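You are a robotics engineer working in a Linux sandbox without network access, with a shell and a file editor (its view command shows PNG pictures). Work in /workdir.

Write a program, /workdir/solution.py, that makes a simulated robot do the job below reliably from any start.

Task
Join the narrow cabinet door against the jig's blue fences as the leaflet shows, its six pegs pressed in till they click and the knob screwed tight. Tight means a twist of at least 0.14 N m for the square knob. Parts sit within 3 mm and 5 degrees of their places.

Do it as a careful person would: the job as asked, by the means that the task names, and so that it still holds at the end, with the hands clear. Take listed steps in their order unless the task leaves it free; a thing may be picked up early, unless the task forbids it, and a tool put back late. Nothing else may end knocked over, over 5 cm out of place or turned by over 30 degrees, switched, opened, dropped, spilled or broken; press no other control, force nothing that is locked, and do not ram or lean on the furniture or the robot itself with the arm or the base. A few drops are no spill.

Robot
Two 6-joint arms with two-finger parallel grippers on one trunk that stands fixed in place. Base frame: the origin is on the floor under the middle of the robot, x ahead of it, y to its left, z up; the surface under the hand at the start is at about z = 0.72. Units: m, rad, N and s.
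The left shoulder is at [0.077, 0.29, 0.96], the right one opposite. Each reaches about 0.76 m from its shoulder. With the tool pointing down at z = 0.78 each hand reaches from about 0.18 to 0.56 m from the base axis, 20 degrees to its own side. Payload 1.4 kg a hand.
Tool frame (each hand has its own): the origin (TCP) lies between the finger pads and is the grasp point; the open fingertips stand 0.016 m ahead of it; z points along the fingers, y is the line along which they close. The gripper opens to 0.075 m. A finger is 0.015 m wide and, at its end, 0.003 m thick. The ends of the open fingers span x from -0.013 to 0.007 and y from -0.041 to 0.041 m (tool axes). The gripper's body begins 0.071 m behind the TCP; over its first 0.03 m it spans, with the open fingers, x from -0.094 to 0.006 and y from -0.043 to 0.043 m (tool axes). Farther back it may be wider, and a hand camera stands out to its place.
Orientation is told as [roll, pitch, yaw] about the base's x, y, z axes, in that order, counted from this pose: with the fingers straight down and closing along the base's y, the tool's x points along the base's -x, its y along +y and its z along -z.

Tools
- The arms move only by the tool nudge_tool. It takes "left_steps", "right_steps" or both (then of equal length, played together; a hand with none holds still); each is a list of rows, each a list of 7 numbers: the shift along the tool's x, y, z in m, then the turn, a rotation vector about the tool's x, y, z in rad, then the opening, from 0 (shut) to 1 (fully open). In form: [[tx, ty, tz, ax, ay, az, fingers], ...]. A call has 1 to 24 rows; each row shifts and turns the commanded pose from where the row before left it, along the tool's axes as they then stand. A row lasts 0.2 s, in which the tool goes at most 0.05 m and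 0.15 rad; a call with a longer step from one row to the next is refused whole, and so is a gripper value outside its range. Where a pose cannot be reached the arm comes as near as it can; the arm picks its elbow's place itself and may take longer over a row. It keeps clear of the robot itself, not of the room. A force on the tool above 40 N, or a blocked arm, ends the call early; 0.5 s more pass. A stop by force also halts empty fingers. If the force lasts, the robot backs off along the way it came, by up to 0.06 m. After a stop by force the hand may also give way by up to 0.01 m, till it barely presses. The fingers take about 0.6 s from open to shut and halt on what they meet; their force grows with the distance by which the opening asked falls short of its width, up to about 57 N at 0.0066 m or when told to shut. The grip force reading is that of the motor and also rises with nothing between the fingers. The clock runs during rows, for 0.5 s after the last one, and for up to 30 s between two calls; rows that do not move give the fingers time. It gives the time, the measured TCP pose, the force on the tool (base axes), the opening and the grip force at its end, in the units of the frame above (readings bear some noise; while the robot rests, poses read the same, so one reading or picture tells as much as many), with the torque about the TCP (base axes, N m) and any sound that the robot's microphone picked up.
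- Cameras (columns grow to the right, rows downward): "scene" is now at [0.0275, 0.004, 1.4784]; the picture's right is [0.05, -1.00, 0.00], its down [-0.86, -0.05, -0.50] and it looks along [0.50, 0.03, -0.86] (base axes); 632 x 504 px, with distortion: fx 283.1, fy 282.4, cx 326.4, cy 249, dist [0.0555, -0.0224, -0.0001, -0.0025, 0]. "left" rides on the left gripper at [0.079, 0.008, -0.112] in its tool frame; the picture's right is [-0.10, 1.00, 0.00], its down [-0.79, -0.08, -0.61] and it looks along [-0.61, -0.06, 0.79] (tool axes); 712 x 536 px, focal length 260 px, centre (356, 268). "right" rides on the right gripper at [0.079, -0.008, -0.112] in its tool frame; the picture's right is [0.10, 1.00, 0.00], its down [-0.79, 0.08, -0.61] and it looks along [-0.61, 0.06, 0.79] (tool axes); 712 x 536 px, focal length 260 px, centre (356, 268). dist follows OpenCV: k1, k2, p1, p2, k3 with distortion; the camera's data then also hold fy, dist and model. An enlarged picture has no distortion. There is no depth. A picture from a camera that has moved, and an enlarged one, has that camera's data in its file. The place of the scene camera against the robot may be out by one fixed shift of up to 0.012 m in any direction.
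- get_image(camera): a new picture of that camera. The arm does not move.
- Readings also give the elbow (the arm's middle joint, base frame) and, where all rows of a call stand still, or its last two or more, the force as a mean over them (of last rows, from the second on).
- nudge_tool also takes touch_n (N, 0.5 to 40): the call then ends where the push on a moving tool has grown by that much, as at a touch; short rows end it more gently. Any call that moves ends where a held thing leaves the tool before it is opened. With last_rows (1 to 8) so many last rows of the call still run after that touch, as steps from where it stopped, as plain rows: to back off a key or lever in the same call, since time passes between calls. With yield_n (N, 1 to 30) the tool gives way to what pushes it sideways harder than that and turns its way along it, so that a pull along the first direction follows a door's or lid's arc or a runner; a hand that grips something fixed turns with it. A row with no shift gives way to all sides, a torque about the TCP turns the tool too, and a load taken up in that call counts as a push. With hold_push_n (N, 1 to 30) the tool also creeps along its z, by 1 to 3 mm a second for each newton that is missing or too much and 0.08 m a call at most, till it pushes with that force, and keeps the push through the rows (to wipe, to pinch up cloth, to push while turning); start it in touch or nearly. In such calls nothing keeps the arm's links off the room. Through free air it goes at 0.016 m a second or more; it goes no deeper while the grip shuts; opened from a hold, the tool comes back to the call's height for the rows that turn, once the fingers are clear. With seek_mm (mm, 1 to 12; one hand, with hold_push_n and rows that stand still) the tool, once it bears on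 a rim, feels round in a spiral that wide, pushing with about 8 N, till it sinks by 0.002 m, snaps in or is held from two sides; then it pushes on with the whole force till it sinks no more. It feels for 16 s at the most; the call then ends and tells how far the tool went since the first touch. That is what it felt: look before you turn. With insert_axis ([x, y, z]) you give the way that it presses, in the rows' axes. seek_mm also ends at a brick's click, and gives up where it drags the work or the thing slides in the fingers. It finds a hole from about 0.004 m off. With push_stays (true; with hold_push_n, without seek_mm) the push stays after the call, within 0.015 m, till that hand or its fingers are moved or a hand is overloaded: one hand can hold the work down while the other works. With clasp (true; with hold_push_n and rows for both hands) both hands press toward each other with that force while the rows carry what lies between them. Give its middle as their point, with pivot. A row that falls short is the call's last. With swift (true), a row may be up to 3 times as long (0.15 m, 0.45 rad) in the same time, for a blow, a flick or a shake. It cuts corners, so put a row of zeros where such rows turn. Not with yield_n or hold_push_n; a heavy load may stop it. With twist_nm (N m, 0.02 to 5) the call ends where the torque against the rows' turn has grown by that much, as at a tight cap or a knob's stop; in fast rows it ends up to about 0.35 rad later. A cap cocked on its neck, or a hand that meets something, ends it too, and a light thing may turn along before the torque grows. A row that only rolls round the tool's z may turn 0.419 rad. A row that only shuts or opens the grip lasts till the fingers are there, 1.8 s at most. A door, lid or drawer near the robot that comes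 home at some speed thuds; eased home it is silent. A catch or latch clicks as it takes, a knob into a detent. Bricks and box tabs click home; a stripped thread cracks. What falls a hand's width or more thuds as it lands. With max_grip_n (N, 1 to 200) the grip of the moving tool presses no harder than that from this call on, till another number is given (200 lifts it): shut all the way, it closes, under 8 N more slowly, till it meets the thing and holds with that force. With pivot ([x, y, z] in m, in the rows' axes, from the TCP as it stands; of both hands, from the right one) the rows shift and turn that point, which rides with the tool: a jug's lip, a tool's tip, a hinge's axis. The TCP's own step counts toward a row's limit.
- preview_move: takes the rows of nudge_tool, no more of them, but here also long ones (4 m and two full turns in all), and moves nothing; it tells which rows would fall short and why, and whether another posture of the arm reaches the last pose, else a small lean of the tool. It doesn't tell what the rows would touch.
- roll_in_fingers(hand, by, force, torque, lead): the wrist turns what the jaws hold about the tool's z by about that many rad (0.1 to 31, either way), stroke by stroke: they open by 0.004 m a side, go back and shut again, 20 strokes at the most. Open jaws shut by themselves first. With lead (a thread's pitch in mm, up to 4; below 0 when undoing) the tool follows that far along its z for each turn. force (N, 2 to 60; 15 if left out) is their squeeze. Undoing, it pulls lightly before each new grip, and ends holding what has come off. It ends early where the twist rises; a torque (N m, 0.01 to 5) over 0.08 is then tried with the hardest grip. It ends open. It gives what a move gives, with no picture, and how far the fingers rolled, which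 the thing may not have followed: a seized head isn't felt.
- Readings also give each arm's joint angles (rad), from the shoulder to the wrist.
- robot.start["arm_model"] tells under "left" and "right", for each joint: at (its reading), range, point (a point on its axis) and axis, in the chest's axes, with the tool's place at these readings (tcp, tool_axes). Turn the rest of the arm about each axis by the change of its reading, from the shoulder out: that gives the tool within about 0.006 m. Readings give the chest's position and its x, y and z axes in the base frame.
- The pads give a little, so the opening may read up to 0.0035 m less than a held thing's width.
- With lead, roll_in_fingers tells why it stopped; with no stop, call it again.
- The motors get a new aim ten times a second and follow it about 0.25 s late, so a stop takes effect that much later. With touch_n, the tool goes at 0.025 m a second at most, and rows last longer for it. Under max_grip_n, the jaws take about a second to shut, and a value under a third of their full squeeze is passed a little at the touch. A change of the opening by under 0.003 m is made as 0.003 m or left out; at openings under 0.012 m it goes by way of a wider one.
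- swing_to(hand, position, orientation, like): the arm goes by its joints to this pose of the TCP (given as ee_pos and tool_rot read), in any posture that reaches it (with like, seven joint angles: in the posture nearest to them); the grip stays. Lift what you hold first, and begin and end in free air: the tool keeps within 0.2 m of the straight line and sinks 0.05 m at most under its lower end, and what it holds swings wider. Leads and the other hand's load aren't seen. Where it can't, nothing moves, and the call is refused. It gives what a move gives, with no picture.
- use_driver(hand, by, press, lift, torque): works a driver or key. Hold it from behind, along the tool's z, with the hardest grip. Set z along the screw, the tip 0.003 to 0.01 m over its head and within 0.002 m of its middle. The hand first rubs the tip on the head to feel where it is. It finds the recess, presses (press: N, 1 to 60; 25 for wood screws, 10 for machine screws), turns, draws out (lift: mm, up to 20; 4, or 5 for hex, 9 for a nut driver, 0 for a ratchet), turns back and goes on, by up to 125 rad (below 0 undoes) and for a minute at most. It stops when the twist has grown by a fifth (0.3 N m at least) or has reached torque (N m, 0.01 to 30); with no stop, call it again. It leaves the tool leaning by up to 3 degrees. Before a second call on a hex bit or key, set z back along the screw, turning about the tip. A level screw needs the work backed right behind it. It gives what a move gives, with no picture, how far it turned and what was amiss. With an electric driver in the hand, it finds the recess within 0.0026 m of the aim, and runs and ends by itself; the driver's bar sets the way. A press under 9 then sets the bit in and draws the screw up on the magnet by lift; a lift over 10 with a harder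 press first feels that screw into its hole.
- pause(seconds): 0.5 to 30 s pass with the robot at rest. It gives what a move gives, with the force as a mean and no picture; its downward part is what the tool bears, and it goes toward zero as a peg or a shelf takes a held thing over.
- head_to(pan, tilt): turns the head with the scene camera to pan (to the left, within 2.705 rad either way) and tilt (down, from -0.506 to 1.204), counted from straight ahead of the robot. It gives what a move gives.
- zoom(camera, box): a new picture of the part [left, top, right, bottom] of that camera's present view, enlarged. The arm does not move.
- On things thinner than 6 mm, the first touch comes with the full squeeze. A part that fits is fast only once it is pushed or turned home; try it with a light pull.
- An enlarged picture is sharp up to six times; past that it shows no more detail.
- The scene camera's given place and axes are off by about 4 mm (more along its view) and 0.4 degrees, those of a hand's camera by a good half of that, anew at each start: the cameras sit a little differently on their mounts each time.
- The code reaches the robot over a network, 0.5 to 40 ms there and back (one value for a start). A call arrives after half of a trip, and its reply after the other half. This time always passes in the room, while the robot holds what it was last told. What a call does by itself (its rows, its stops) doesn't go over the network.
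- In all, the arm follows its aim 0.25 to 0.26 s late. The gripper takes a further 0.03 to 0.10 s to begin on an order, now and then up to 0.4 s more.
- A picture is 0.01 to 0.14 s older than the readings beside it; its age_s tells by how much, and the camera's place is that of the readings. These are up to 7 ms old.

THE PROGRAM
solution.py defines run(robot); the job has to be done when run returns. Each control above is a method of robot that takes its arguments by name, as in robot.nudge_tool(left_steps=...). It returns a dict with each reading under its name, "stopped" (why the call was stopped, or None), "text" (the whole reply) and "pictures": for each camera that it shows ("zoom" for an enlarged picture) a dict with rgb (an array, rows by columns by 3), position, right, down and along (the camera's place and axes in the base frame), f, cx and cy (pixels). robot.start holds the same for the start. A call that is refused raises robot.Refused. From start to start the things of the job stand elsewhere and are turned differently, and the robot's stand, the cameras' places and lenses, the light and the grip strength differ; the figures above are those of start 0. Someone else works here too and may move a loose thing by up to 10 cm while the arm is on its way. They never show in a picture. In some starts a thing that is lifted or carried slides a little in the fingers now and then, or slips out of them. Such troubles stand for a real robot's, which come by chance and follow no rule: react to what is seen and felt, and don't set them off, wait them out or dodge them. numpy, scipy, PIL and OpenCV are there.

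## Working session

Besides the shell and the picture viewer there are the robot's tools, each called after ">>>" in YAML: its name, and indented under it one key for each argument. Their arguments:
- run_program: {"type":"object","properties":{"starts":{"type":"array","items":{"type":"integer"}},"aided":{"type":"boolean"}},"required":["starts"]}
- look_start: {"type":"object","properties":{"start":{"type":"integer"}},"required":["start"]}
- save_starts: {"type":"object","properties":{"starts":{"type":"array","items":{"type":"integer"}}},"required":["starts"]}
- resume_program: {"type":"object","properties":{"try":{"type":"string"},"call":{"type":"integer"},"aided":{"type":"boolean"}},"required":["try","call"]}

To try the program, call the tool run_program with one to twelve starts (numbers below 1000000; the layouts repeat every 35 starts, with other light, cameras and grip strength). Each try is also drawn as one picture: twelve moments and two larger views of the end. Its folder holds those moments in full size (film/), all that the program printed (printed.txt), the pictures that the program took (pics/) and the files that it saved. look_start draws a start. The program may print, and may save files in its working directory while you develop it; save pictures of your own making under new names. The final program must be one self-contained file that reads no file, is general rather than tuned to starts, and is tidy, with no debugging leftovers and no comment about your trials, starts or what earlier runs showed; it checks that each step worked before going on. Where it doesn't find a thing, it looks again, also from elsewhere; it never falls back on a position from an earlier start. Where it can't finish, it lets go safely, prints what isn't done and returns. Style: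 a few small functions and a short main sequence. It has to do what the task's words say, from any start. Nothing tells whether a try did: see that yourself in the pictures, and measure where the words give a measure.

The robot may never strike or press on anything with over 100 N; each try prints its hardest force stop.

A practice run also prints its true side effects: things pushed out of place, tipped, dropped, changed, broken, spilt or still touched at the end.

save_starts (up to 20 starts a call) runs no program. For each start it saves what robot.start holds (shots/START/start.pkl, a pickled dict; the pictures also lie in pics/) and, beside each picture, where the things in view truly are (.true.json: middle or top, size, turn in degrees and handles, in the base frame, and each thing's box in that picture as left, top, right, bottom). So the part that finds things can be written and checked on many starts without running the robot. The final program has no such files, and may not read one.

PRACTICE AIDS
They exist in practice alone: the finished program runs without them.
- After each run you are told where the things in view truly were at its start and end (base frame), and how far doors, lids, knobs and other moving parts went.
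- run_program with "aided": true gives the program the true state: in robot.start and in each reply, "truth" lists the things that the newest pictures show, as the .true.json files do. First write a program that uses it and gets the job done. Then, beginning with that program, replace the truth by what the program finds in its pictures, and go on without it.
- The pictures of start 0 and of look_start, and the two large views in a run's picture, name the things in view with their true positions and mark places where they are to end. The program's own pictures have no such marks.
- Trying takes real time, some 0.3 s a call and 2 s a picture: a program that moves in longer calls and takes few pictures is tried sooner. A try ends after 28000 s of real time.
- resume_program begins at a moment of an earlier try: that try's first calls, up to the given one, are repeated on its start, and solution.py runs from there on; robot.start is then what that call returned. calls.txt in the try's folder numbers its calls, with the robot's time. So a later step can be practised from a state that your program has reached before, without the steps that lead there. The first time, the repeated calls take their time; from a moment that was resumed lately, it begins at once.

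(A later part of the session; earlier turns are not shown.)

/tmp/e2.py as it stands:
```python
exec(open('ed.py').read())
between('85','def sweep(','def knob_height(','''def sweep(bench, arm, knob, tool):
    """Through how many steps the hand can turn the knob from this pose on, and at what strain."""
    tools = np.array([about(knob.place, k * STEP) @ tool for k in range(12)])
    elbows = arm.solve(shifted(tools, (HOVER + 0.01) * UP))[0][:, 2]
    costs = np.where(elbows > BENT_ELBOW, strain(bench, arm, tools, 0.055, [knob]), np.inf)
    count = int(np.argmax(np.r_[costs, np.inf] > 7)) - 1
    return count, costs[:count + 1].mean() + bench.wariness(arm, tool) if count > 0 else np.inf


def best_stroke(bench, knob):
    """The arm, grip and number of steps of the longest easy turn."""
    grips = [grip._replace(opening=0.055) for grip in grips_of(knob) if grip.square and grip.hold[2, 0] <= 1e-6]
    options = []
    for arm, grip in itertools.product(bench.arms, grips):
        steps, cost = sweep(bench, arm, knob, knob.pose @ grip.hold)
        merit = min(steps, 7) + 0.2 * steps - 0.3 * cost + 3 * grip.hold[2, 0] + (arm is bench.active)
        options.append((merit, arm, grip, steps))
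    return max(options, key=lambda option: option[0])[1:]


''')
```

```bash
cd /workdir && cat src/70_frame.py src/80_pegs.py src/85_knob.py src/89_work.py src/90_main.py
```

```text
# ---------------------------------------------------------------- joining the frame

Slot = namedtuple("Slot", "kind x y yaw short aside")
SLOTS = [Slot("stile", -0.021, -0.165, 0, np.arange(0.016, 0.12, 0.02), 0.004),
         Slot("rail", -0.065, -0.02, 0, (0.028, 0.04, 0.055), 0.011),
         Slot("panel", -0.065, -0.0925, 0, (0.019, 0.03, 0.045), 0.004),
         Slot("rail", -0.065, -0.165, 0, (0.028, 0.04, 0.055), 0.011),
         Slot("panel", -0.065, -0.2375, 0, (0.019, 0.03, 0.045), 0.004),
         Slot("knob rail", -0.065, -0.31, 0, (0.028, 0.04, 0.055), 0.011),
         Slot("stile", -0.109, -0.165, np.pi, (0.028, 0.04), 0.004)]
Face = namedtuple("Face", "reach floor top opening")
FRONTS = {"stile": Face(0.021, 0.005, 0.019, 0.07), "panel": Face(0.029, 0.003, 0.0113, 0.05),
          "rail": Face(0.0452, 0.003, 0.0114, 0.011)}
SIDES = {"stile": Face(0.165, 0.009, 0.019, 0.013), "panel": Face(0.052, 0.004, 0.0127, 0.013),
         "rail": Face(0.02, 0.009, 0.019, 0.013)}


def home_of(bench, slot):
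    return bench.jig.pose @ flat(slot.x, slot.y, BOARD - TABLE, slot.yaw)


def offset(bench, part, slot):
    """How far the part lies beyond and to the left of its place, and by how much it is turned."""
    x, y, _ = apply(inverse(bench.jig.pose), part.place)
    return x - slot.x, y - slot.y, wrap(heading(part.pose) - heading(bench.jig.pose), np.pi)


def touching(face, way, tilt):
    """The hand's pose, from the middle of a part's foot, with the fingers on the face that is pushed this way."""
    axes = tool_axes(0, tilt)
    fingers = hand_points(face.opening)[0][:2 * len(FINGER_POINTS)] @ axes.T
    floor = fingers[:, 2].min() - face.floor
    low = fingers[fingers[:, 2] < floor + face.top]
    contact = low[low @ way > (low @ way).max() - 0.0008].mean(0)
    return pose(-face.reach * way - (contact[0], contact[1], floor), axes)


def come_beside(bench, part, way, travel, aside=0.0):
    """Lowers the fingers next to the part, so far left of its middle. Gives the arm, and its pose at the touch."""
    face, along = (FRONTS if way[0] else SIDES)[part.kind.split()[-1]], bench.jig.pose[:3, :3] @ way
    holds = np.array([touching(face, np.array(way), tilt * DEG) for tilt in (22, 28, 10, 34, 0, 40, -12, 48)])
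    askew, across = wrap(heading(part.pose) - heading(bench.jig.pose), np.pi), aside * np.cross(UP, along)
    tools = pose(part.place + across, bench.jig.pose[:3, :3]) @ holds
    tools = shifted(tools, np.cross(askew * UP, across - face.reach * along))
    arm, best = bench.easiest(lambda arm: strain(bench, arm, shifted(tools, -0.005 * along), face.opening, [])
                              + strain(bench, arm, shifted(tools, (travel + 0.004) * along), face.opening, bench.things)
                              + 0.7 * np.arange(len(holds)))
    touch, planned, arm.opening = tools[best], part.pose, face.opening
    bench.travel(arm, shifted(touch, 0.025 * UP - 0.005 * along))
    find_again(bench, arm, part, 0.0005)
    part.pose = planned
    lower(arm, shifted(touch, -0.005 * along))
    debug("beside", arm.side, round(np.arcsin(-touch[2, 0]) / DEG), arm.miss(touch) * -1000)
    return arm, touch


def push(bench, part, way, travel, more, aside=0.0):
    """Pushes the part this far towards a fence; aiming further by some more gives the force."""
    along = bench.jig.pose[:3, :3] @ way
    arm, touch = come_beside(bench, part, way, travel, aside)
    for share in np.linspace(0, 1, int(travel / 0.03) + 2)[1:]:
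        arm.move(shifted(touch, (share * travel - 0.004) * along), pace=0.12, touch_n=18)
    arm.shift(arm.miss(shifted(touch, (travel + more) * along)), touch_n=16)
    debug("pushed", arm, twist_to(shifted(touch, travel * along), arm.pose))
    part.pose = shifted(part.pose, along * np.clip(-arm.miss(touch) @ along, 0, travel) / (2 if aside else 1))
    back = shifted(arm.pose, -0.006 * along)
    arm.move(back, shifted(back, HOVER * UP - 0.01 * along))


def push_forward(bench, part, slot, more):
    """Pushes the part towards the back fence; a stile that is nearly home, at the end that lags."""
    beyond, _, askew = offset(bench, part, slot)
    one_end = part.kind == "stile" and abs(askew) > 0.003 and -beyond < 0.003 + 0.165 * abs(askew)
    aside = 0.1 * np.sign(askew) if one_end else 0.0
    push(bench, part, (1, 0, 0), max(0.0, aside * askew - beyond), more, aside)


def nudge_aside(bench, part, way):
    """The opening fingers shift the part this far to the left."""
    arm, _ = come_beside(bench, part, (0, np.sign(way), 0), 0.0)
    planned = part.pose
    find_again(bench, arm, part, 0.0005)
    gap = clearance(arm.pose[None], *hand_points(arm.width), [part])[0]
    debug("nudge", part.kind, arm.side, way * 1000, gap * 1000)
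    narrow = arm.opening
    arm.grip(arm.width + 2 * (gap + abs(way)))
    arm.grip(narrow)
    part.pose = shifted(planned, way * bench.jig.pose[:3, 1])
    arm.rise(0.025)


def gap_behind(bench, part, slot):
    """How far the part's worse end is from where it belongs, towards the back fence."""
    beyond, _, askew = offset(bench, part, slot)
    return abs(askew) * SIDES[part.kind.split()[-1]].reach - beyond


def slide_home(bench, part, slot):
    """First sideways into line, then forward into the groove, till the head camera shows it in its place."""
    guided = slot.kind.endswith("rail") or slot.yaw
    for count in range(10):
        bench.inspect(part, sliding(0.004, 0.003 / part.shape.radius))
        beyond, left, _ = offset(bench, part, slot)
        debug("offset", part.kind, beyond * 1000, left * 1000, _ / DEG)
        allowed = min(0.0008 + 0.00025 * count, 0.002)
        if beyond < -0.01 and not (-0.0022 if guided else -0.008) < left < 0.002:
            nudge_aside(bench, part, -left + 0.0005)
        elif gap_behind(bench, part, slot) > allowed + 0.0004:
            push_forward(bench, part, slot, min(0.0035 + 0.0015 * count, 0.009))
        elif left < -allowed and not guided:
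            nudge_aside(bench, part, -left + 0.0015)
        else:
            return
    raise Trouble(f"the {part.kind} does not go home")


def square_up(bench):
    """Brings the closed frame back against the fences: forward by its front stile, sideways by the stile that lags."""
    bench.play, stiles = DOOR_PLAY, [(bench.joined[k], SLOTS[k]) for k in (0, len(SLOTS) - 1)]
    for count in range(10):
        bench.inspect(stiles[1][0], sliding(0.002, 0.008))
        lefts = [offset(bench, *stile)[1] for stile in stiles]
        debug("offset", "door", gap_behind(bench, *stiles[1]) * 1000, np.multiply(lefts, 1000), offset(bench, *stiles[1])[2] / DEG)
        allowed, more = min(0.0012 + 0.0002 * count, 0.0022), min(0.006 + 0.002 * count, 0.014)
        if gap_behind(bench, *stiles[1]) > allowed:
            push_forward(bench, *stiles[1], more)
        elif min(lefts) < -allowed:
            push(bench, stiles[np.argmin(lefts)][0], (0, 1, 0), -min(lefts), more + 0.002)
        else:
            return
    raise Trouble("the door does not stay at the fences")


def lined_up(bench, slot):
    """The part that already lies on the board in front of this slot, if any."""
    for part in bench.loose:
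        beyond, left, askew = offset(bench, part, slot)
        facing = slot.kind != "stile" or np.cos(heading(part.pose) - heading(home_of(bench, slot))) > 0
        on_board = lies_flat(part.pose) and abs(part.place[2] - BOARD) < 0.003
        in_line = abs(askew) < 0.1 and -slot.short[-1] - 0.01 < beyond < 0.003 and -0.015 < left < 0.004
        if part.kind == slot.kind and facing and on_board and in_line:
            return part
    return None


def join(bench, slot):
    """Lays the part on the board a little short of its place, and slides it home."""
    home, part = home_of(bench, slot), lined_up(bench, slot)
    if part is None:
        flips = (0,) if slot.kind == "stile" else (0, np.pi)
        goals = [shifted(home, bench.jig.pose[:3, :3] @ (-short, -slot.aside, 0)) @ flat(0, 0, 0, flip)
                 for short in slot.short for flip in flips]
        arm, goal = Route(bench, slot.kind, goals, 20 * np.repeat(slot.short, len(flips))).fetch()
        part = arm.held
        put_down(bench, arm, goal)
    slide_home(bench, part, slot)
    bench.fasten(part, home)

# ---------------------------------------------------------------- the pegs

HOLES = [(x, y) for y in (-0.31, -0.165, -0.02) for x in (-0.03, -0.1)]
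PEG_TIP = np.array([0, 0, -0.017])


def bring_over(bench, arm, goal, part, spot, tip):
    """Brings the held thing's tip to just above a spot of the part. Gives the spot, and the tip in the tool's frame."""
    above = pose(apply(part.pose, spot) + 0.005 * UP - tip, goal[:3, :3])
    bench.travel(arm, shifted(above @ arm.hold, 0.018 * UP))
    bench.look(arm, part, sliding(0.001, 0.003))
    check_hold(arm)
    point = apply(inverse(arm.hold), tip)
    lower(arm, pose(apply(part.pose, spot) + 0.005 * UP - tip, goal[:3, :3]) @ arm.hold, point)
    if not bench.look(arm, part, sliding(0.0007, 0.002), apply(part.pose, spot) + np.outer((0, 0.015), UP)):
        raise Trouble(f"the {part.kind} is not where it was")
    return apply(part.pose, spot), point


def fit_in(bench, kind, part, spot, tip, depth, force):
    """Fetches a thing and lets its tip down past the spot; where it bears on the rim, it tries again close by."""
    goals = [flat(*apply(part.pose, spot) - tip - (depth + 0.002) * UP, k * 15 * DEG) for k in range(24)]
    arm, goal = Route(bench, kind, goals).fetch()
    for aside in (0, 0.002, -0.002, 0, 0.0038, -0.0038):
        rim, point = bring_over(bench, arm, goal, part, spot, tip)
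        aim = rim + aside * np.cross(UP, arm.pose[:3, 1])
        if aside:
            arm.creep(aim + 0.003 * UP, point, force)
        arm.creep(aim - depth * UP, point, force)
        debug("depth", kind, round(np.arcsin(-arm.pose[2, 0]) / DEG), aside, (rim - arm.bearing(point)) * 1000, arm.force)
        if rim[2] - arm.bearing(point)[2] > 0.003 or arm.clicked:
            arm.origin = None
            return arm
        arm.ease()
    raise Trouble(f"the {kind} does not go into its place")


def hover_over(bench, peg, stile, mouth):
    """Brings a hand over the peg in this hole, to where it sees its height. Gives the arm and the grip."""
    seated = pose(apply(stile.pose, mouth) + 0.005 * UP)
    grips = [grip for grip in grips_of(Thing("peg", seated)) if -0.1 < -grip.hold[2, 0] < 0.72]
    costs = [grip.cost for grip in grips]
    arm, best = bench.easiest(lambda arm: strains(bench, arm, peg, grips, seated[None])[:, 0] + costs)
    peg.pose = shifted(seated, 0.004 * UP)
    hover(bench, arm, peg, grips[best])
    return arm, grips[best]


def peg_height(bench, arm, peg, stile, mouth):
    """How far the head of the peg in this hole stands off the stile."""
    for guess, lean, enough in ((0.001, 0.01, 0.62), (0.005, 0.05, 0.62), (0.008, 0.08, 0.62), (0.0, 0.01, 0.5)):
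        peg.pose = pose(apply(stile.pose, mouth) + (0.005 + guess) * UP)
        root = spread(0.0004 + 0.012 * lean, 0.0004 + 0.012 * lean, 0.0025, lean, lean, 0)
        if bench.look(arm, peg, root, apply(peg.pose, peg.shape.points)) > enough:
            debug("proud", (peg.place[2] - 0.005 - DOOR_TOP) * 1000, np.arccos(peg.pose[2, 2]) / DEG)
            return peg.place[2] - 0.005 - DOOR_TOP
    raise Trouble("the peg is not in its hole")


def press(arm, stile, mouth, force):
    """Presses the held peg down its hole and lets go."""
    if not arm.clicked:
        arm.grip(0.0, max_grip_n=200)
        arm.creep(apply(stile.pose, mouth) - 0.03 * UP, apply(inverse(arm.hold), PEG_TIP), force)
    debug("clicked", arm.clicked, arm.force)
    arm.ease()
    let_go(arm)


def set_peg(bench, hole):
    """Presses a peg into the hole till it clicks. A hand that lies far over only starts it, and takes it anew."""
    square_up(bench)
    seat = bench.jig.pose @ flat(*hole, DOOR_TOP - TABLE + 0.005)
    stile, mouth = min(((part, mouth) for part in bench.joined for mouth in part.shape.holes),
                       key=lambda pair: norm(apply(pair[0].pose, pair[1]) - seat[:3, 3]))
    if not any(arm.clicked for arm in bench.arms):
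        bench.any("peg")
    peg = next((peg for peg in bench.loose if norm(peg.place - seat[:3, 3]) < 0.009 and peg.pose[2, 2] > 0.9), None)
    for count in range(6):
        if any(arm.clicked for arm in bench.arms):
            break
        if peg is None:
            arm = fit_in(bench, "peg", stile, mouth, PEG_TIP, 0.006, 7)
            peg, force = arm.held, 31 if -0.25 < -arm.pose[2, 0] < 0.68 else 10
        else:
            (arm, grip), force = hover_over(bench, peg, stile, mouth), 31
            if peg_height(bench, arm, peg, stile, mouth) < 0.0005 and count > 3:
                break
            peg.pose = pose(peg.place)
            close_on(bench, arm, peg, grip)
        press(arm, stile, mouth, force)
    else:
        raise Trouble("the peg does not go home")
    peg = peg or Thing("peg", seat)
    peg.pose = pose(apply(stile.pose, mouth) + 0.005 * UP)
    bench.fasten(peg, seat)

# ---------------------------------------------------------------- the knob

STUD_FOOT, STUD_TOP = np.array([0, 0, 0.019]), np.array([0, 0, 0.031])
STEP = 15 * DEG
SEATING, FIRM = 0.12, 0.3


def about(place, angle):
    """A clockwise turn about the upright through this place."""
    return flat(*place, -angle) @ pose(-place)


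def sweep(bench, arm, knob, tool):
    """Through how many steps the hand can turn the knob from this pose on, and at what strain."""
    tools = np.array([about(knob.place, k * STEP) @ tool for k in range(12)])
    elbows = arm.solve(shifted(tools, (HOVER + 0.01) * UP))[0][:, 2]
    costs = np.where(elbows > BENT_ELBOW, strain(bench, arm, tools, 0.055, [knob]), np.inf)
    count = int(np.argmax(np.r_[costs, np.inf] > 7)) - 1
    return count, costs[:count + 1].mean() + bench.wariness(arm, tool) if count > 0 else np.inf


def best_stroke(bench, knob):
    """The arm, grip and number of steps of the longest easy turn."""
    grips = [grip._replace(opening=0.055) for grip in grips_of(knob) if grip.square and grip.hold[2, 0] <= 1e-6]
    options = []
    for arm, grip in itertools.product(bench.arms, grips):
        steps, cost = sweep(bench, arm, knob, knob.pose @ grip.hold)
        merit = min(steps, 7) + 0.2 * steps - 0.3 * cost + 3 * grip.hold[2, 0] + (arm is bench.active)
        options.append((merit, arm, grip, steps))
    return max(options, key=lambda option: option[0])[1:]


def knob_height(bench, arm, knob, rail):
    """How far the knob's foot stands off the door."""
    knob.pose = flat(*rail.place[:2], knob.place[2], heading(knob.pose))
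    if bench.look(arm, knob, spread(0.002, 0.002, 0.002, 0.01, 0.01, 0.1), apply(knob.pose, knob.shape.points)) < 0.45:
        raise Trouble("the knob is not on its stud")
    return knob.place[2] - DOOR_TOP


def set_knob(bench, rail):
    """Fetches the knob and lets it down over the stud."""
    arm = fit_in(bench, "knob", rail, STUD_TOP, np.zeros(3), 0.012, 4)
    knob = arm.held
    knob.pose = flat(*apply(rail.pose, STUD_FOOT) + 0.0045 * UP, heading(arm.pose @ inverse(arm.hold)))
    arm.ease()
    let_go(arm)
    return knob


def stroke(bench, knob, rail, firm):
    """Takes the knob and turns it once, keeping the door at the fences. Tells whether the twist stopped it."""
    arm, grip, steps = best_stroke(bench, knob)
    if steps < 1:
        raise Trouble("no hand can turn the knob")
    hover(bench, arm, knob, grip)
    knob_height(bench, arm, knob, rail)
    close_on(bench, arm, knob, grip)
    angle, pace, twist = (min(20 * DEG, steps * STEP), 0.13, FIRM) if firm else (steps * STEP, 0.4, SEATING)
    start, back = arm.pose, (rail.home[:3, 3] - rail.place + (0.001 * firm, 0, 0)).clip(-0.005, 0.005) * (1, 1, 0)
    arm.move(*[shifted(about(knob.place, share * angle) @ start, share * back) for share in np.linspace(0, 1, 9)[1:]],
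             pace=pace, twist_nm=twist)
    resisted = "torque" in arm.stopped
    knob.pose = about(knob.place, heading(start) - heading(arm.pose)) @ knob.pose
    debug("turned", arm.side, firm, round(wrap(heading(start) - heading(arm.pose)) / DEG), "z", (knob.place[2] - DOOR_TOP) * 1000, back * 1000, resisted)
    let_go(arm)
    return resisted


def screw_knob(bench):
    """Runs the knob down its stud; once it seats, slow strokes tighten it."""
    square_up(bench)
    rail, knob, careful = bench.joined[5], bench.any("knob"), 0
    if knob.pose[2, 2] < 0.95 or norm(knob.place - apply(rail.pose, STUD_FOOT + 0.002 * UP)) > 0.01:
        knob = set_knob(bench, rail)
    for _ in range(70):
        resisted = stroke(bench, knob, rail, careful > 0)
        if resisted and careful and knob_height(bench, bench.active, knob, rail) < 0.0015:
            return bench.fasten(knob, flat(*apply(rail.home, STUD_FOOT), heading(knob.pose)))
        careful = 2 if resisted else max(0, careful - 1)
    raise Trouble("the knob does not get tight")

# ---------------------------------------------------------------- the job

STEPS = [slot.kind for slot in SLOTS] + ["peg"] * len(HOLES) + ["knob"]


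def empty_hands(bench):
    """Puts back what a hand still holds, or else lets it down where it is."""
    for arm in bench.arms:
        if arm.held and arm.origin is not None:
            with contextlib.suppress(Trouble, bench.robot.Refused):
                put_down(bench, arm, arm.origin)
        if arm.held and arm.origin is not None:
            down = straight(arm.pose, shifted(arm.pose, (TABLE - arm.pose[2, 3]) * UP))
            arm.follow(arm.solve(down, arm.q)[0], 0.1, touch_n=6)
        if arm.held:
            let_go(arm)


def go_on(bench):
    """Joins the next part in the leaflet's order."""
    done = len(bench.joined)
    if done < len(SLOTS):
        join(bench, SLOTS[done])
    elif done < len(SLOTS) + len(HOLES):
        set_peg(bench, HOLES[done - len(SLOTS)])
    else:
        screw_knob(bench)


def attempt(bench, step):
    """Does a step; after a mishap it looks at the table anew and tries again, less bound to the easiest way."""
    for count in range(12):
        try:
            if count:
                empty_hands(bench)
                bench.survey(by_head=count % 3 > 0)
            bench.whim = 2.0 * np.clip(count - 1, 0, 6)
            return step(bench)
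        except (Trouble, bench.robot.Refused, ValueError, IndexError, cv2.error) as trouble:
            debug("trouble")
            reason = trouble
            if bench.active:
                bench.mishaps.append((bench.active, bench.active.pose))
    raise Trouble(reason)


def calibrate(bench):
    for arm in bench.arms:
        bench.calibrate(arm)


def withdraw(bench):
    """Leaves both hands empty and away from the table."""
    for step in (empty_hands, lambda _: bench.use(None)):
        with contextlib.suppress(Trouble, bench.robot.Refused):
            step(bench)

def run(robot):
    try:
        bench = Bench(robot)
    except (Trouble, robot.Refused) as trouble:
        print(f"Nothing is done: {trouble}.")
        return
    try:
        attempt(bench, calibrate)
        while len(bench.joined) < len(STEPS):
            attempt(bench, go_on)
        attempt(bench, square_up)
    except Trouble as trouble:
        undone = ", ".join(STEPS[len(bench.joined):]) or "the last check against the fences"
        print(f"Stopped, because {trouble}. Not done: {undone}.")
    withdraw(bench)
```

```bash
cd /workdir && cat exp/util.py exp/e2.py; cat sim.py sim2.sh; cat sm.sh lg.sh ed.py
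```

```text
import pickle,time,traceback,sys
np.set_printoptions(precision=2,suppress=True,linewidth=200)
def overlay(fit,k=0):
    pic=fit.pictures[k]; im=pic.rgb.copy(); u=fit.project(pic,fit.visible())[0]
    for w in u: cv2.circle(im,(int(w[0]*16),int(w[1]*16)),10,(255,0,0),-1,cv2.LINE_AA,4)
    return im
COUNT=[0]; LOG=[]; CALLS=[0]
def save(name,im):
    COUNT[0]+=1; cv2.imwrite(f'o{COUNT[0]:03d}_{name}.jpg',im[...,::-1]); return COUNT[0]
def mm(t): return np.r_[t[:3]*1000,t[3:]/DEG].round(1)
def log(*a):
    s=f'[{CALLS[0]}] '+' '.join(f'{x:.3f}' if isinstance(x,float) else str(x) for x in a)
    with open('log.txt','a') as f: f.write(s+'\n')
def debug(what,*a):
    if what=='look':
        fit,arm,focus=a; n=save('look',np.hstack([overlay(fit,k) for k in range(len(fit.pictures))])); P=fit.poses()
        log(f'o{n} look',arm.side,f'{fit.overall:.2f}','arm',mm(twist_to(fit.starts[0],P[0])),*([focus.kind,f'{fit.matches[0]:.2f}',mm(twist_to(fit.starts[1],P[1]))[[0,1,5]]] if focus else []))
    elif what=='inspect':
        fit,part=a; n=save('inspect',overlay(fit)); log(f'o{n} inspect',part.kind,f'{fit.matches[0]:.2f} {fit.overall:.2f}',mm(twist_to(fit.starts[0],fit.poses()[0]))[:3])
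    elif what=='press':
        arm,miss=a; log('  press',(miss*1000).round(1),'flex',((arm.bearing((0,0,0))-arm.pose[:3,3])*1000).round(1),arm.force,arm.reply.get('heard',''))
    elif what=='hold':
        fit,arm,thing=a; n=save('hold',overlay(fit)); log(f'o{n} hold',thing.kind,f'{fit.matches[0]:.2f} w{arm.width*1000:.1f}',mm(twist_to(fit.starts[1],fit.poses()[1])))
    elif what=='grasp':
        arm,thing,target=a; log('grasp',arm.side,thing.kind,thing.place.round(3),'tilt',round(np.arcsin(-target[2,0])/DEG),'miss',mm(twist_to(target,arm.pose)),arm.force)
    elif what=='put':
        arm,thing,goal=a; log('put',arm.side,thing.kind,goal[:3,3].round(3),'miss',mm(twist_to(goal,arm.pose@inverse(arm.hold))),arm.force)
    elif what=='peg':
        view,peg,seen=a; f=Fit([view.picture],view.camera,np.eye(4),FIXED,[(seen,FIXED)]); n=save('peg',overlay(f)); log(f'o{n} peg {seen.match:.2f}',mm(twist_to(peg.pose,seen.pose)))
    elif what=='shift':
        arm,by,before,step=a; log('  shift',(by*1000).round(1),'err',((arm.pose-before)[:3,3]*1000-by*1000).round(1),'dq',(step[:3]*1000).round(0),'q3 %.2f'%arm.q[2],arm.force)
    elif what=='trouble': log('TROUBLE',' < '.join(f.name for f in traceback.extract_tb(sys.exc_info()[2])[::-1]),repr(sys.exc_info()[1]))
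    elif what=='fallen': log('fallen',a[1][0][1].kind,[(round(float(s),2),round(float(t.match),2),round(np.arccos(min(1,t.pose[2,2]))/DEG)) for s,t in sorted(a[1],key=lambda o:-o[0])[:3]])
    elif what=='found':
        b,view=a; im=view.picture.rgb.copy()
        for t in b.loose:
            f=Fit([view.picture],view.camera,np.eye(4),FIXED,[(t,FIXED)])
            for w in f.project(view.picture,f.visible())[0]: cv2.circle(im,(int(w[0]*16),int(w[1]*16)),10,(255,0,0),-1,cv2.LINE_AA,4)
        n=save('found',im); log(f'o{n} found, missing',b.missing(),[(t.kind,round(float(t.match),2),round(np.arccos(min(1,t.pose[2,2]))/DEG)) for t in b.loose if t.kind!='peg' and (t.match<.86 or not lies_flat(t.pose))])
        th=lambda t:(t.kind,t.pose)
        pickle.dump(dict(png=cv2.imencode('.png',view.picture.rgb)[1],f=view.picture.f,centre=view.picture.centre,call=CALLS[0],camera=view.camera,jig=b.jig.pose,leaflet=b.leaflet.pose,loose=list(map(th,b.loose)),joined=list(map(th,b.joined)),lost=list(map(th,b.lost))),open(f'found{n:03d}.pkl','wb'))
    elif what=='pushed': log('pushed',mm(a[1]),a[0].force)
    else: log(what,*a)
REC=[]
_send=Arm.send
def _rec(self,commands,**o):
    q0,c0=self.q,self.command; r=_send(self,commands,**o)
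    REC.append(dict(call=CALLS[0],side=self.side,q0=q0,c0=c0,commands=np.array(commands),q=self.q,c=self.command,lead=self.lead,read=self.read,pose=self.pose,o=o,reply={k:v for k,v in self.reply.items() if k!='pictures'},by=sys._getframe(2).f_code.co_name))
    return r
Arm.send=_rec
def dump(): pickle.dump(REC,open('rec.pkl','wb'))
class Counted:
    def __init__(s,r): s.r=r; s.start=r.start; s.Refused=r.Refused
    def __getattr__(s,n):
        f=getattr(s.r,n)
        def g(**k):
            CALLS[0]+=1; r=f(**k)
            extra=[l for l in r['text'].split('\n') if l and not l.startswith(('left_','right_','left joints','right joints','time','chest','head','stops so'))] if n in('nudge_tool','roll_in_fingers','pause','swing_to') else []
            if extra: log('   >',' | '.join(extra)[:400])
            return r
        return g
def checkpoint(b,name):
    b.use(None)
    th=lambda t:(t.kind,t.pose)
    d=dict(start={k:v for k,v in b.robot.start.items() if k!='truth'},jig=b.jig.pose,leaflet=b.leaflet.pose,head=b.head,scene=b.robot.get_image(camera='scene')['pictures']['scene'],front=b.front,left=b.left,loose=list(map(th,b.loose)),joined=list(map(th,b.joined)),
      active=b.arms.index(b.active) if b.active else None,arms=[{k:getattr(a,k) for k in 'errors covariance q opening read command mount width force taut'.split()} for a in b.arms],calls=0)
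    d['calls']=CALLS[0]; pickle.dump(d,open(f'cp_{name}.pkl','wb')); log('CHECKPOINT',name)
def restore(robot,path):
    d=pickle.load(open(path,'rb')); r=Counted(robot); r.start=d['start']; CALLS[0]=d['calls']
    b=Bench.__new__(Bench); b.robot=r; b.arms=[Arm(r,'left'),Arm(r,'right')]
    for a,s in zip(b.arms,d['arms']): a.__dict__.update(s)
    b.jig,b.leaflet=Thing('jig',d['jig']),Thing('leaflet',d['leaflet']); b.scene=Picture(d['scene']); b.head,b.front,b.left=d['head'],d['front'],d['left']
    b.loose,b.joined=[Thing(*t) for t in d['loose']],[Thing(*t) for t in d['joined']]; b.active=None if d['active'] is None else b.arms[d['active']]
    b.lost=[]; b.mishaps=[]
    for t,h in zip(b.joined,[home_of(b,s) for s in SLOTS]+[b.jig.pose@flat(*h,DOOR_TOP-TABLE+.005) for h in HOLES]): t.home=h
    b.focus=None; b.whim=0.0; b.play=DOOR_PLAY if len(b.joined)>=7 else FIXED; b.furnish(); return b
def bare_arms(robot,n):
    now=robot.start; r=Counted(robot); r.start=pickle.load(open(f'/workdir/shots/{n}/start.pkl','rb')); arms=[Arm(r,'left'),Arm(r,'right')]
    for a in arms: a.note(now); a.command=a.read; a.opening=a.width
    return arms

def stages(b,t0,last=14):
    while len(b.joined)<last:
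        attempt(b,go_on); k=len(b.joined); log('DONE',k-1,round(time.time()-t0))
        if k in (7,13): checkpoint(b,str(k))
    if last==14: attempt(b,square_up)
    b.use(None); log('FINAL',[(np.array(offset(b,p,s))*(1000,1000,1/DEG)).round(1).tolist() for p,s in zip(b.joined,SLOTS)])
    print('done')
def inject(chance,kinds,seed):
    """fake slips for practice"""
    rng=np.random.default_rng(seed); follow=Arm.follow
    def fake(self,path,pace,**o):
        if self.held and self.held.kind in kinds and sys._getframe(1).f_code.co_name=='travel' and len(path)>25 and rng.random()<chance:
            k=int(len(path)*rng.uniform(.15,.9)); follow(self,path[:k],pace,**o)
            log('INJECT',self.held.kind,(self.pose@inverse(self.hold))[:3,3].round(3))
            self.grip(self.width+.012); self.grip(0.0); self.swing(self.read); self.lose()
        return follow(self,path,pace,**o)
    Arm.follow=fake
def run(robot):
    t0=time.time(); b=None
    try:
        b=Bench(Counted(robot)); log('missing',b.missing(),'front',b.front,'left',b.left,'jig',b.jig.place)
        attempt(b,calibrate)
        stages(b,t0)
    except Exception as e:
        log(traceback.format_exc()); print('FAILED',repr(e))
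    dump()
"""offline planning harness: perfect arms, no pictures"""
exec(open('dev.py').read())
import traceback
VERB='-v' in sys.argv
class Refused(Exception): pass
class Fake:
    Refused=Refused
    def __init__(s,start):
        s.start=start; s.L={h:Linkage(start,h) for h in ('left','right')}; s.calls=0
        for l in s.L.values(): l.errors=l.errors*0
        s.cmd={h:read_pose(start,h) for h in s.L}; s.q={h:l.zero for h,l in s.L.items()}; s.w={h:.075 for h in s.L}; s.rows=0
    def reply(s):
        r={'stopped':None,'text':''}
        for h,l in s.L.items():
            T=l.chain(s.q[h])[0]; r[h+'_ee_pos']=T[:3,3]; r[h+'_tool_rot']=Rotation.from_matrix(T[:3,:3]@FINGERS_DOWN).as_euler('xyz'); r[h+'_width']=s.w[h]; r[h+'_ft_force']=[0,0,0]; r[h+'_joint angles']=np.insert(s.q[h],2,0); r[h+'_moment']=[0,0,0]
        return r
    def nudge_tool(s,**k):
        s.calls+=1
        for h in s.L:
            for row in k.get(h+'_steps',[]):
                assert norm(row[:3])<=.05 and norm(row[3:6])<=.15 and 0<=row[6]<=1,row
                s.cmd[h]=s.cmd[h]@pose(row[:3],turn(row[3:6])); s.rows+=1
                held=s.arms[h=='right'].held
                s.w[h]=max(row[6]*.075,{'peg':.014,'knob':.03,'stile':.042,'panel':.058}.get(held.kind,.04) if held else 0)
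            if h+'_steps' in k: s.q[h]=s.L[h].solve(s.cmd[h],s.q[h],40)[0]
        return s.reply()
    def swing_to(s,hand,position,orientation,**k):
        s.calls+=1; s.cmd[hand]=pose(position,Rotation.from_euler('xyz',orientation).as_matrix()@FINGERS_DOWN); s.q[hand]=s.L[hand].solve(s.cmd[hand])[0]; return s.reply()
FRICTION_LAG=FRICTION_LAG*0; USUAL_ERRORS=USUAL_ERRORS*0
Bench.look=lambda *a,**k:1.0
Bench.inspect=lambda s,*a:s.use(None)
Bench.survey=lambda s,**k:s.use(None)
Arm.find_mount=lambda s:True
check_hold=lambda arm:None
def find_peg_again(b,a,p):
    if .1<abs(p.pose[2,2])<.93 and p.place[2]<BOARD+.01: p.pose=flat(*p.place,np.arctan2(-p.pose[1,2],-p.pose[0,2]))@on_side(0)
    if abs(p.pose[2,2])<.5 and p.place[2]<BOARD+.01: p.pose[2,3]=TABLE+.007
def _creep(s,spot,point=(0,0,0),*a,**k): s.move(shifted(s.pose,spot-apply(s.pose,point))); return False
Arm.creep=_creep
def peg_height(bench,arm,peg,stile,mouth):
    h=0. if STATE['home'] else .004; peg.pose=pose(apply(stile.pose,mouth)+(0.005+h)*UP); return h
STATE={}
def press(arm,stile,mouth,force):
    STATE['home']=force>20; arm.held.pose=arm.pose@inverse(arm.hold); let_go(arm); arm.clicked=force>20
def stroke(bench,knob,rail,firm):
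    arm,grip,steps=best_stroke(bench,knob); NOTE.append(f'{arm.side[0]}x{steps}'); hover(bench,arm,knob,grip); return True
knob_height=lambda *a:0.
NOTE=[]
def debug(what,*a):
    if what=='grasp': NOTE.append(f"{a[0].side[0].upper()}{round(np.arcsin(-a[2][2,0])/DEG)}")
    if what=='depth': NOTE.append(f'>{a[1]}')
    if what=='drawn':
        NOTE.append(f'DRAG{a[4]}' if a[2] else f'PUSH{a[4]}'); t=STATE['b'].focus
        if t.kind!='peg': t.pose=shifted(t.pose,a[3]*.0003)
        elif not a[2]: t.pose=flat(*t.place,np.arctan2(a[3][1],a[3][0]))@on_side(.002)
    if what=='put' and a[1].kind=='peg' and abs(a[2][2,2])>.1: NOTE.append(f'LEAN{round(np.arccos(a[2][2,2])/DEG)}')
    if what=='beside': NOTE.append(f'{a[0][0]}{a[1]}')
    if what=='trouble': NOTE.append('TROUBLE('+'<'.join(f.name for f in traceback.extract_tb(sys.exc_info()[2])[:1:-1])+': '+str(sys.exc_info()[1])+')')
    if what=='plan' and VERB: print('   ',*a)
def make(n):
    start=pickle.load(open(f'shots/{n}/start.pkl','rb')); r=Fake(start)
    L=pickle.load(open('layouts.pkl','rb'))[n]
    b=Bench.__new__(Bench); b.robot=r; r.arms=b.arms=[Arm(r,'left'),Arm(r,'right')]; b.joined=[]; b.lost=[]; b.mishaps=[]; b.active=None; b.whim=0.; b.play=FIXED
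    for a in b.arms: a.swing(a.parking)
    b.jig=Thing('jig',L['jig']); b.leaflet=Thing('leaflet',L['leaflet']); b.loose=[Thing(*t) for t in L['loose']]
    STATE['b']=b; b.front=min(apply(t.pose,t.shape.skin)[:,0].min() for t in b.things); b.left=L['left']; b.furnish(); return b
def trial(n,parts):
    b=make(n); t0=time.time(); NOTE.clear()
    try:
        if 'f' in parts:
            for a in b.arms: b.calibrate(a)
        for slot in SLOTS:
            if 'f' in parts: NOTE.append('|'); attempt(b,go_on)
            else:
                p=next(t for t in b.loose if t.kind==slot.kind); p.pose=home_of(b,slot); b.fasten(p,p.pose)
        for hole in HOLES if 'p' in parts else ():
            if any(t.kind=='peg' for t in b.loose): NOTE.append('|'); attempt(b,go_on)
        if 'k' in parts: NOTE.append('|'); attempt(b,screw_knob)
        res='ok'
    except Trouble as e: res='FAIL '+str(e)
    seen=[]
    for x in NOTE:
        if not (x.startswith('TROUBLE') and x in seen): seen.append(x)
    print(n,res,f'{time.time()-t0:.0f}s',' '.join(seen),flush=True)
if __name__=='__main__':
    for n in eval(sys.argv[2]): trial(n,sys.argv[1])
export OMP_NUM_THREADS=1 OPENBLAS_NUM_THREADS=1
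(timeout 570 python sim.py $1 "list(${2:-range(35)})[::2]" > /tmp/a.txt 2>&1 &  timeout 570 python sim.py $1 "list(${2:-range(35)})[1::2]" > /tmp/b.txt 2>&1; wait); cat /tmp/a.txt /tmp/b.txt | grep -v '^ *[~^]*$' | sort -n -s | cut -c1-${W:-200}
#!/bin/bash
# sm.sh NNN [starts] : events per start
r=$1; shift
for d in $(if [ $# -gt 0 ]; then for s in $@; do echo runs/${r}_start$s; done; else ls -dv runs/${r}_*; fi); do
 echo "== $(basename $d) $(grep -h missing $d/log.txt | head -1 | grep -o "missing \[[^]]*\]" | grep -v '\[\]')"
 grep -v "^ " $d/log.txt | grep "DONE\|TROUBLE\|left the tool\|thud\|FINAL\|crack\|passed its limit" | sed -E "s/^\[([0-9]+)\] DONE ([0-9]+).*/<\2>/; s/.*left the tool.*/SLIP/; s/.*heard: thud.*/thud/; s/^\[([0-9]+)\] TROUBLE ([a-z_]+) < ([a-z_]+).* [A-Za-z]+\((.*)\)/\1:\2<\3 \4/; s/.*passed its limit at ([0-9]+) N.*/FORCE\1/" | tr '\n' ' ' | sed -E 's/(<[0-9]+> )+(<[0-9]+>)/\2/g' | cut -c1-${W:-700}; echo
done
#!/bin/bash
# lg.sh RUN [from-call] [to-call] : compact log
awk -v a=${2:-0} -v b=${3:-99999} '{n=substr($1,2)+0} /^\[/{on=(n>=a&&n<=b)} on' runs/$1/log.txt | grep -v '^ *[~^]*$' | sed -E 's/ +/ /g; s/\[ /[/g; s/ \]/]/g' | cut -c1-${W:-150}
def sub(p,a,b):
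    p=p if '/' in p or '.' in p else __import__('glob').glob(f'/workdir/src/{p}*.py')[0]
    s=open(p).read(); assert s.count(a)>=1,(p,a); open(p,'w').write(s.replace(a,b))
def between(p,a,b,new):
    p=p if '/' in p or '.' in p else __import__('glob').glob(f'/workdir/src/{p}*.py')[0]
    s=open(p).read(); i=s.index(a); j=s.index(b,i) if b else len(s); open(p,'w').write(s[:i]+new+s[j:])
```

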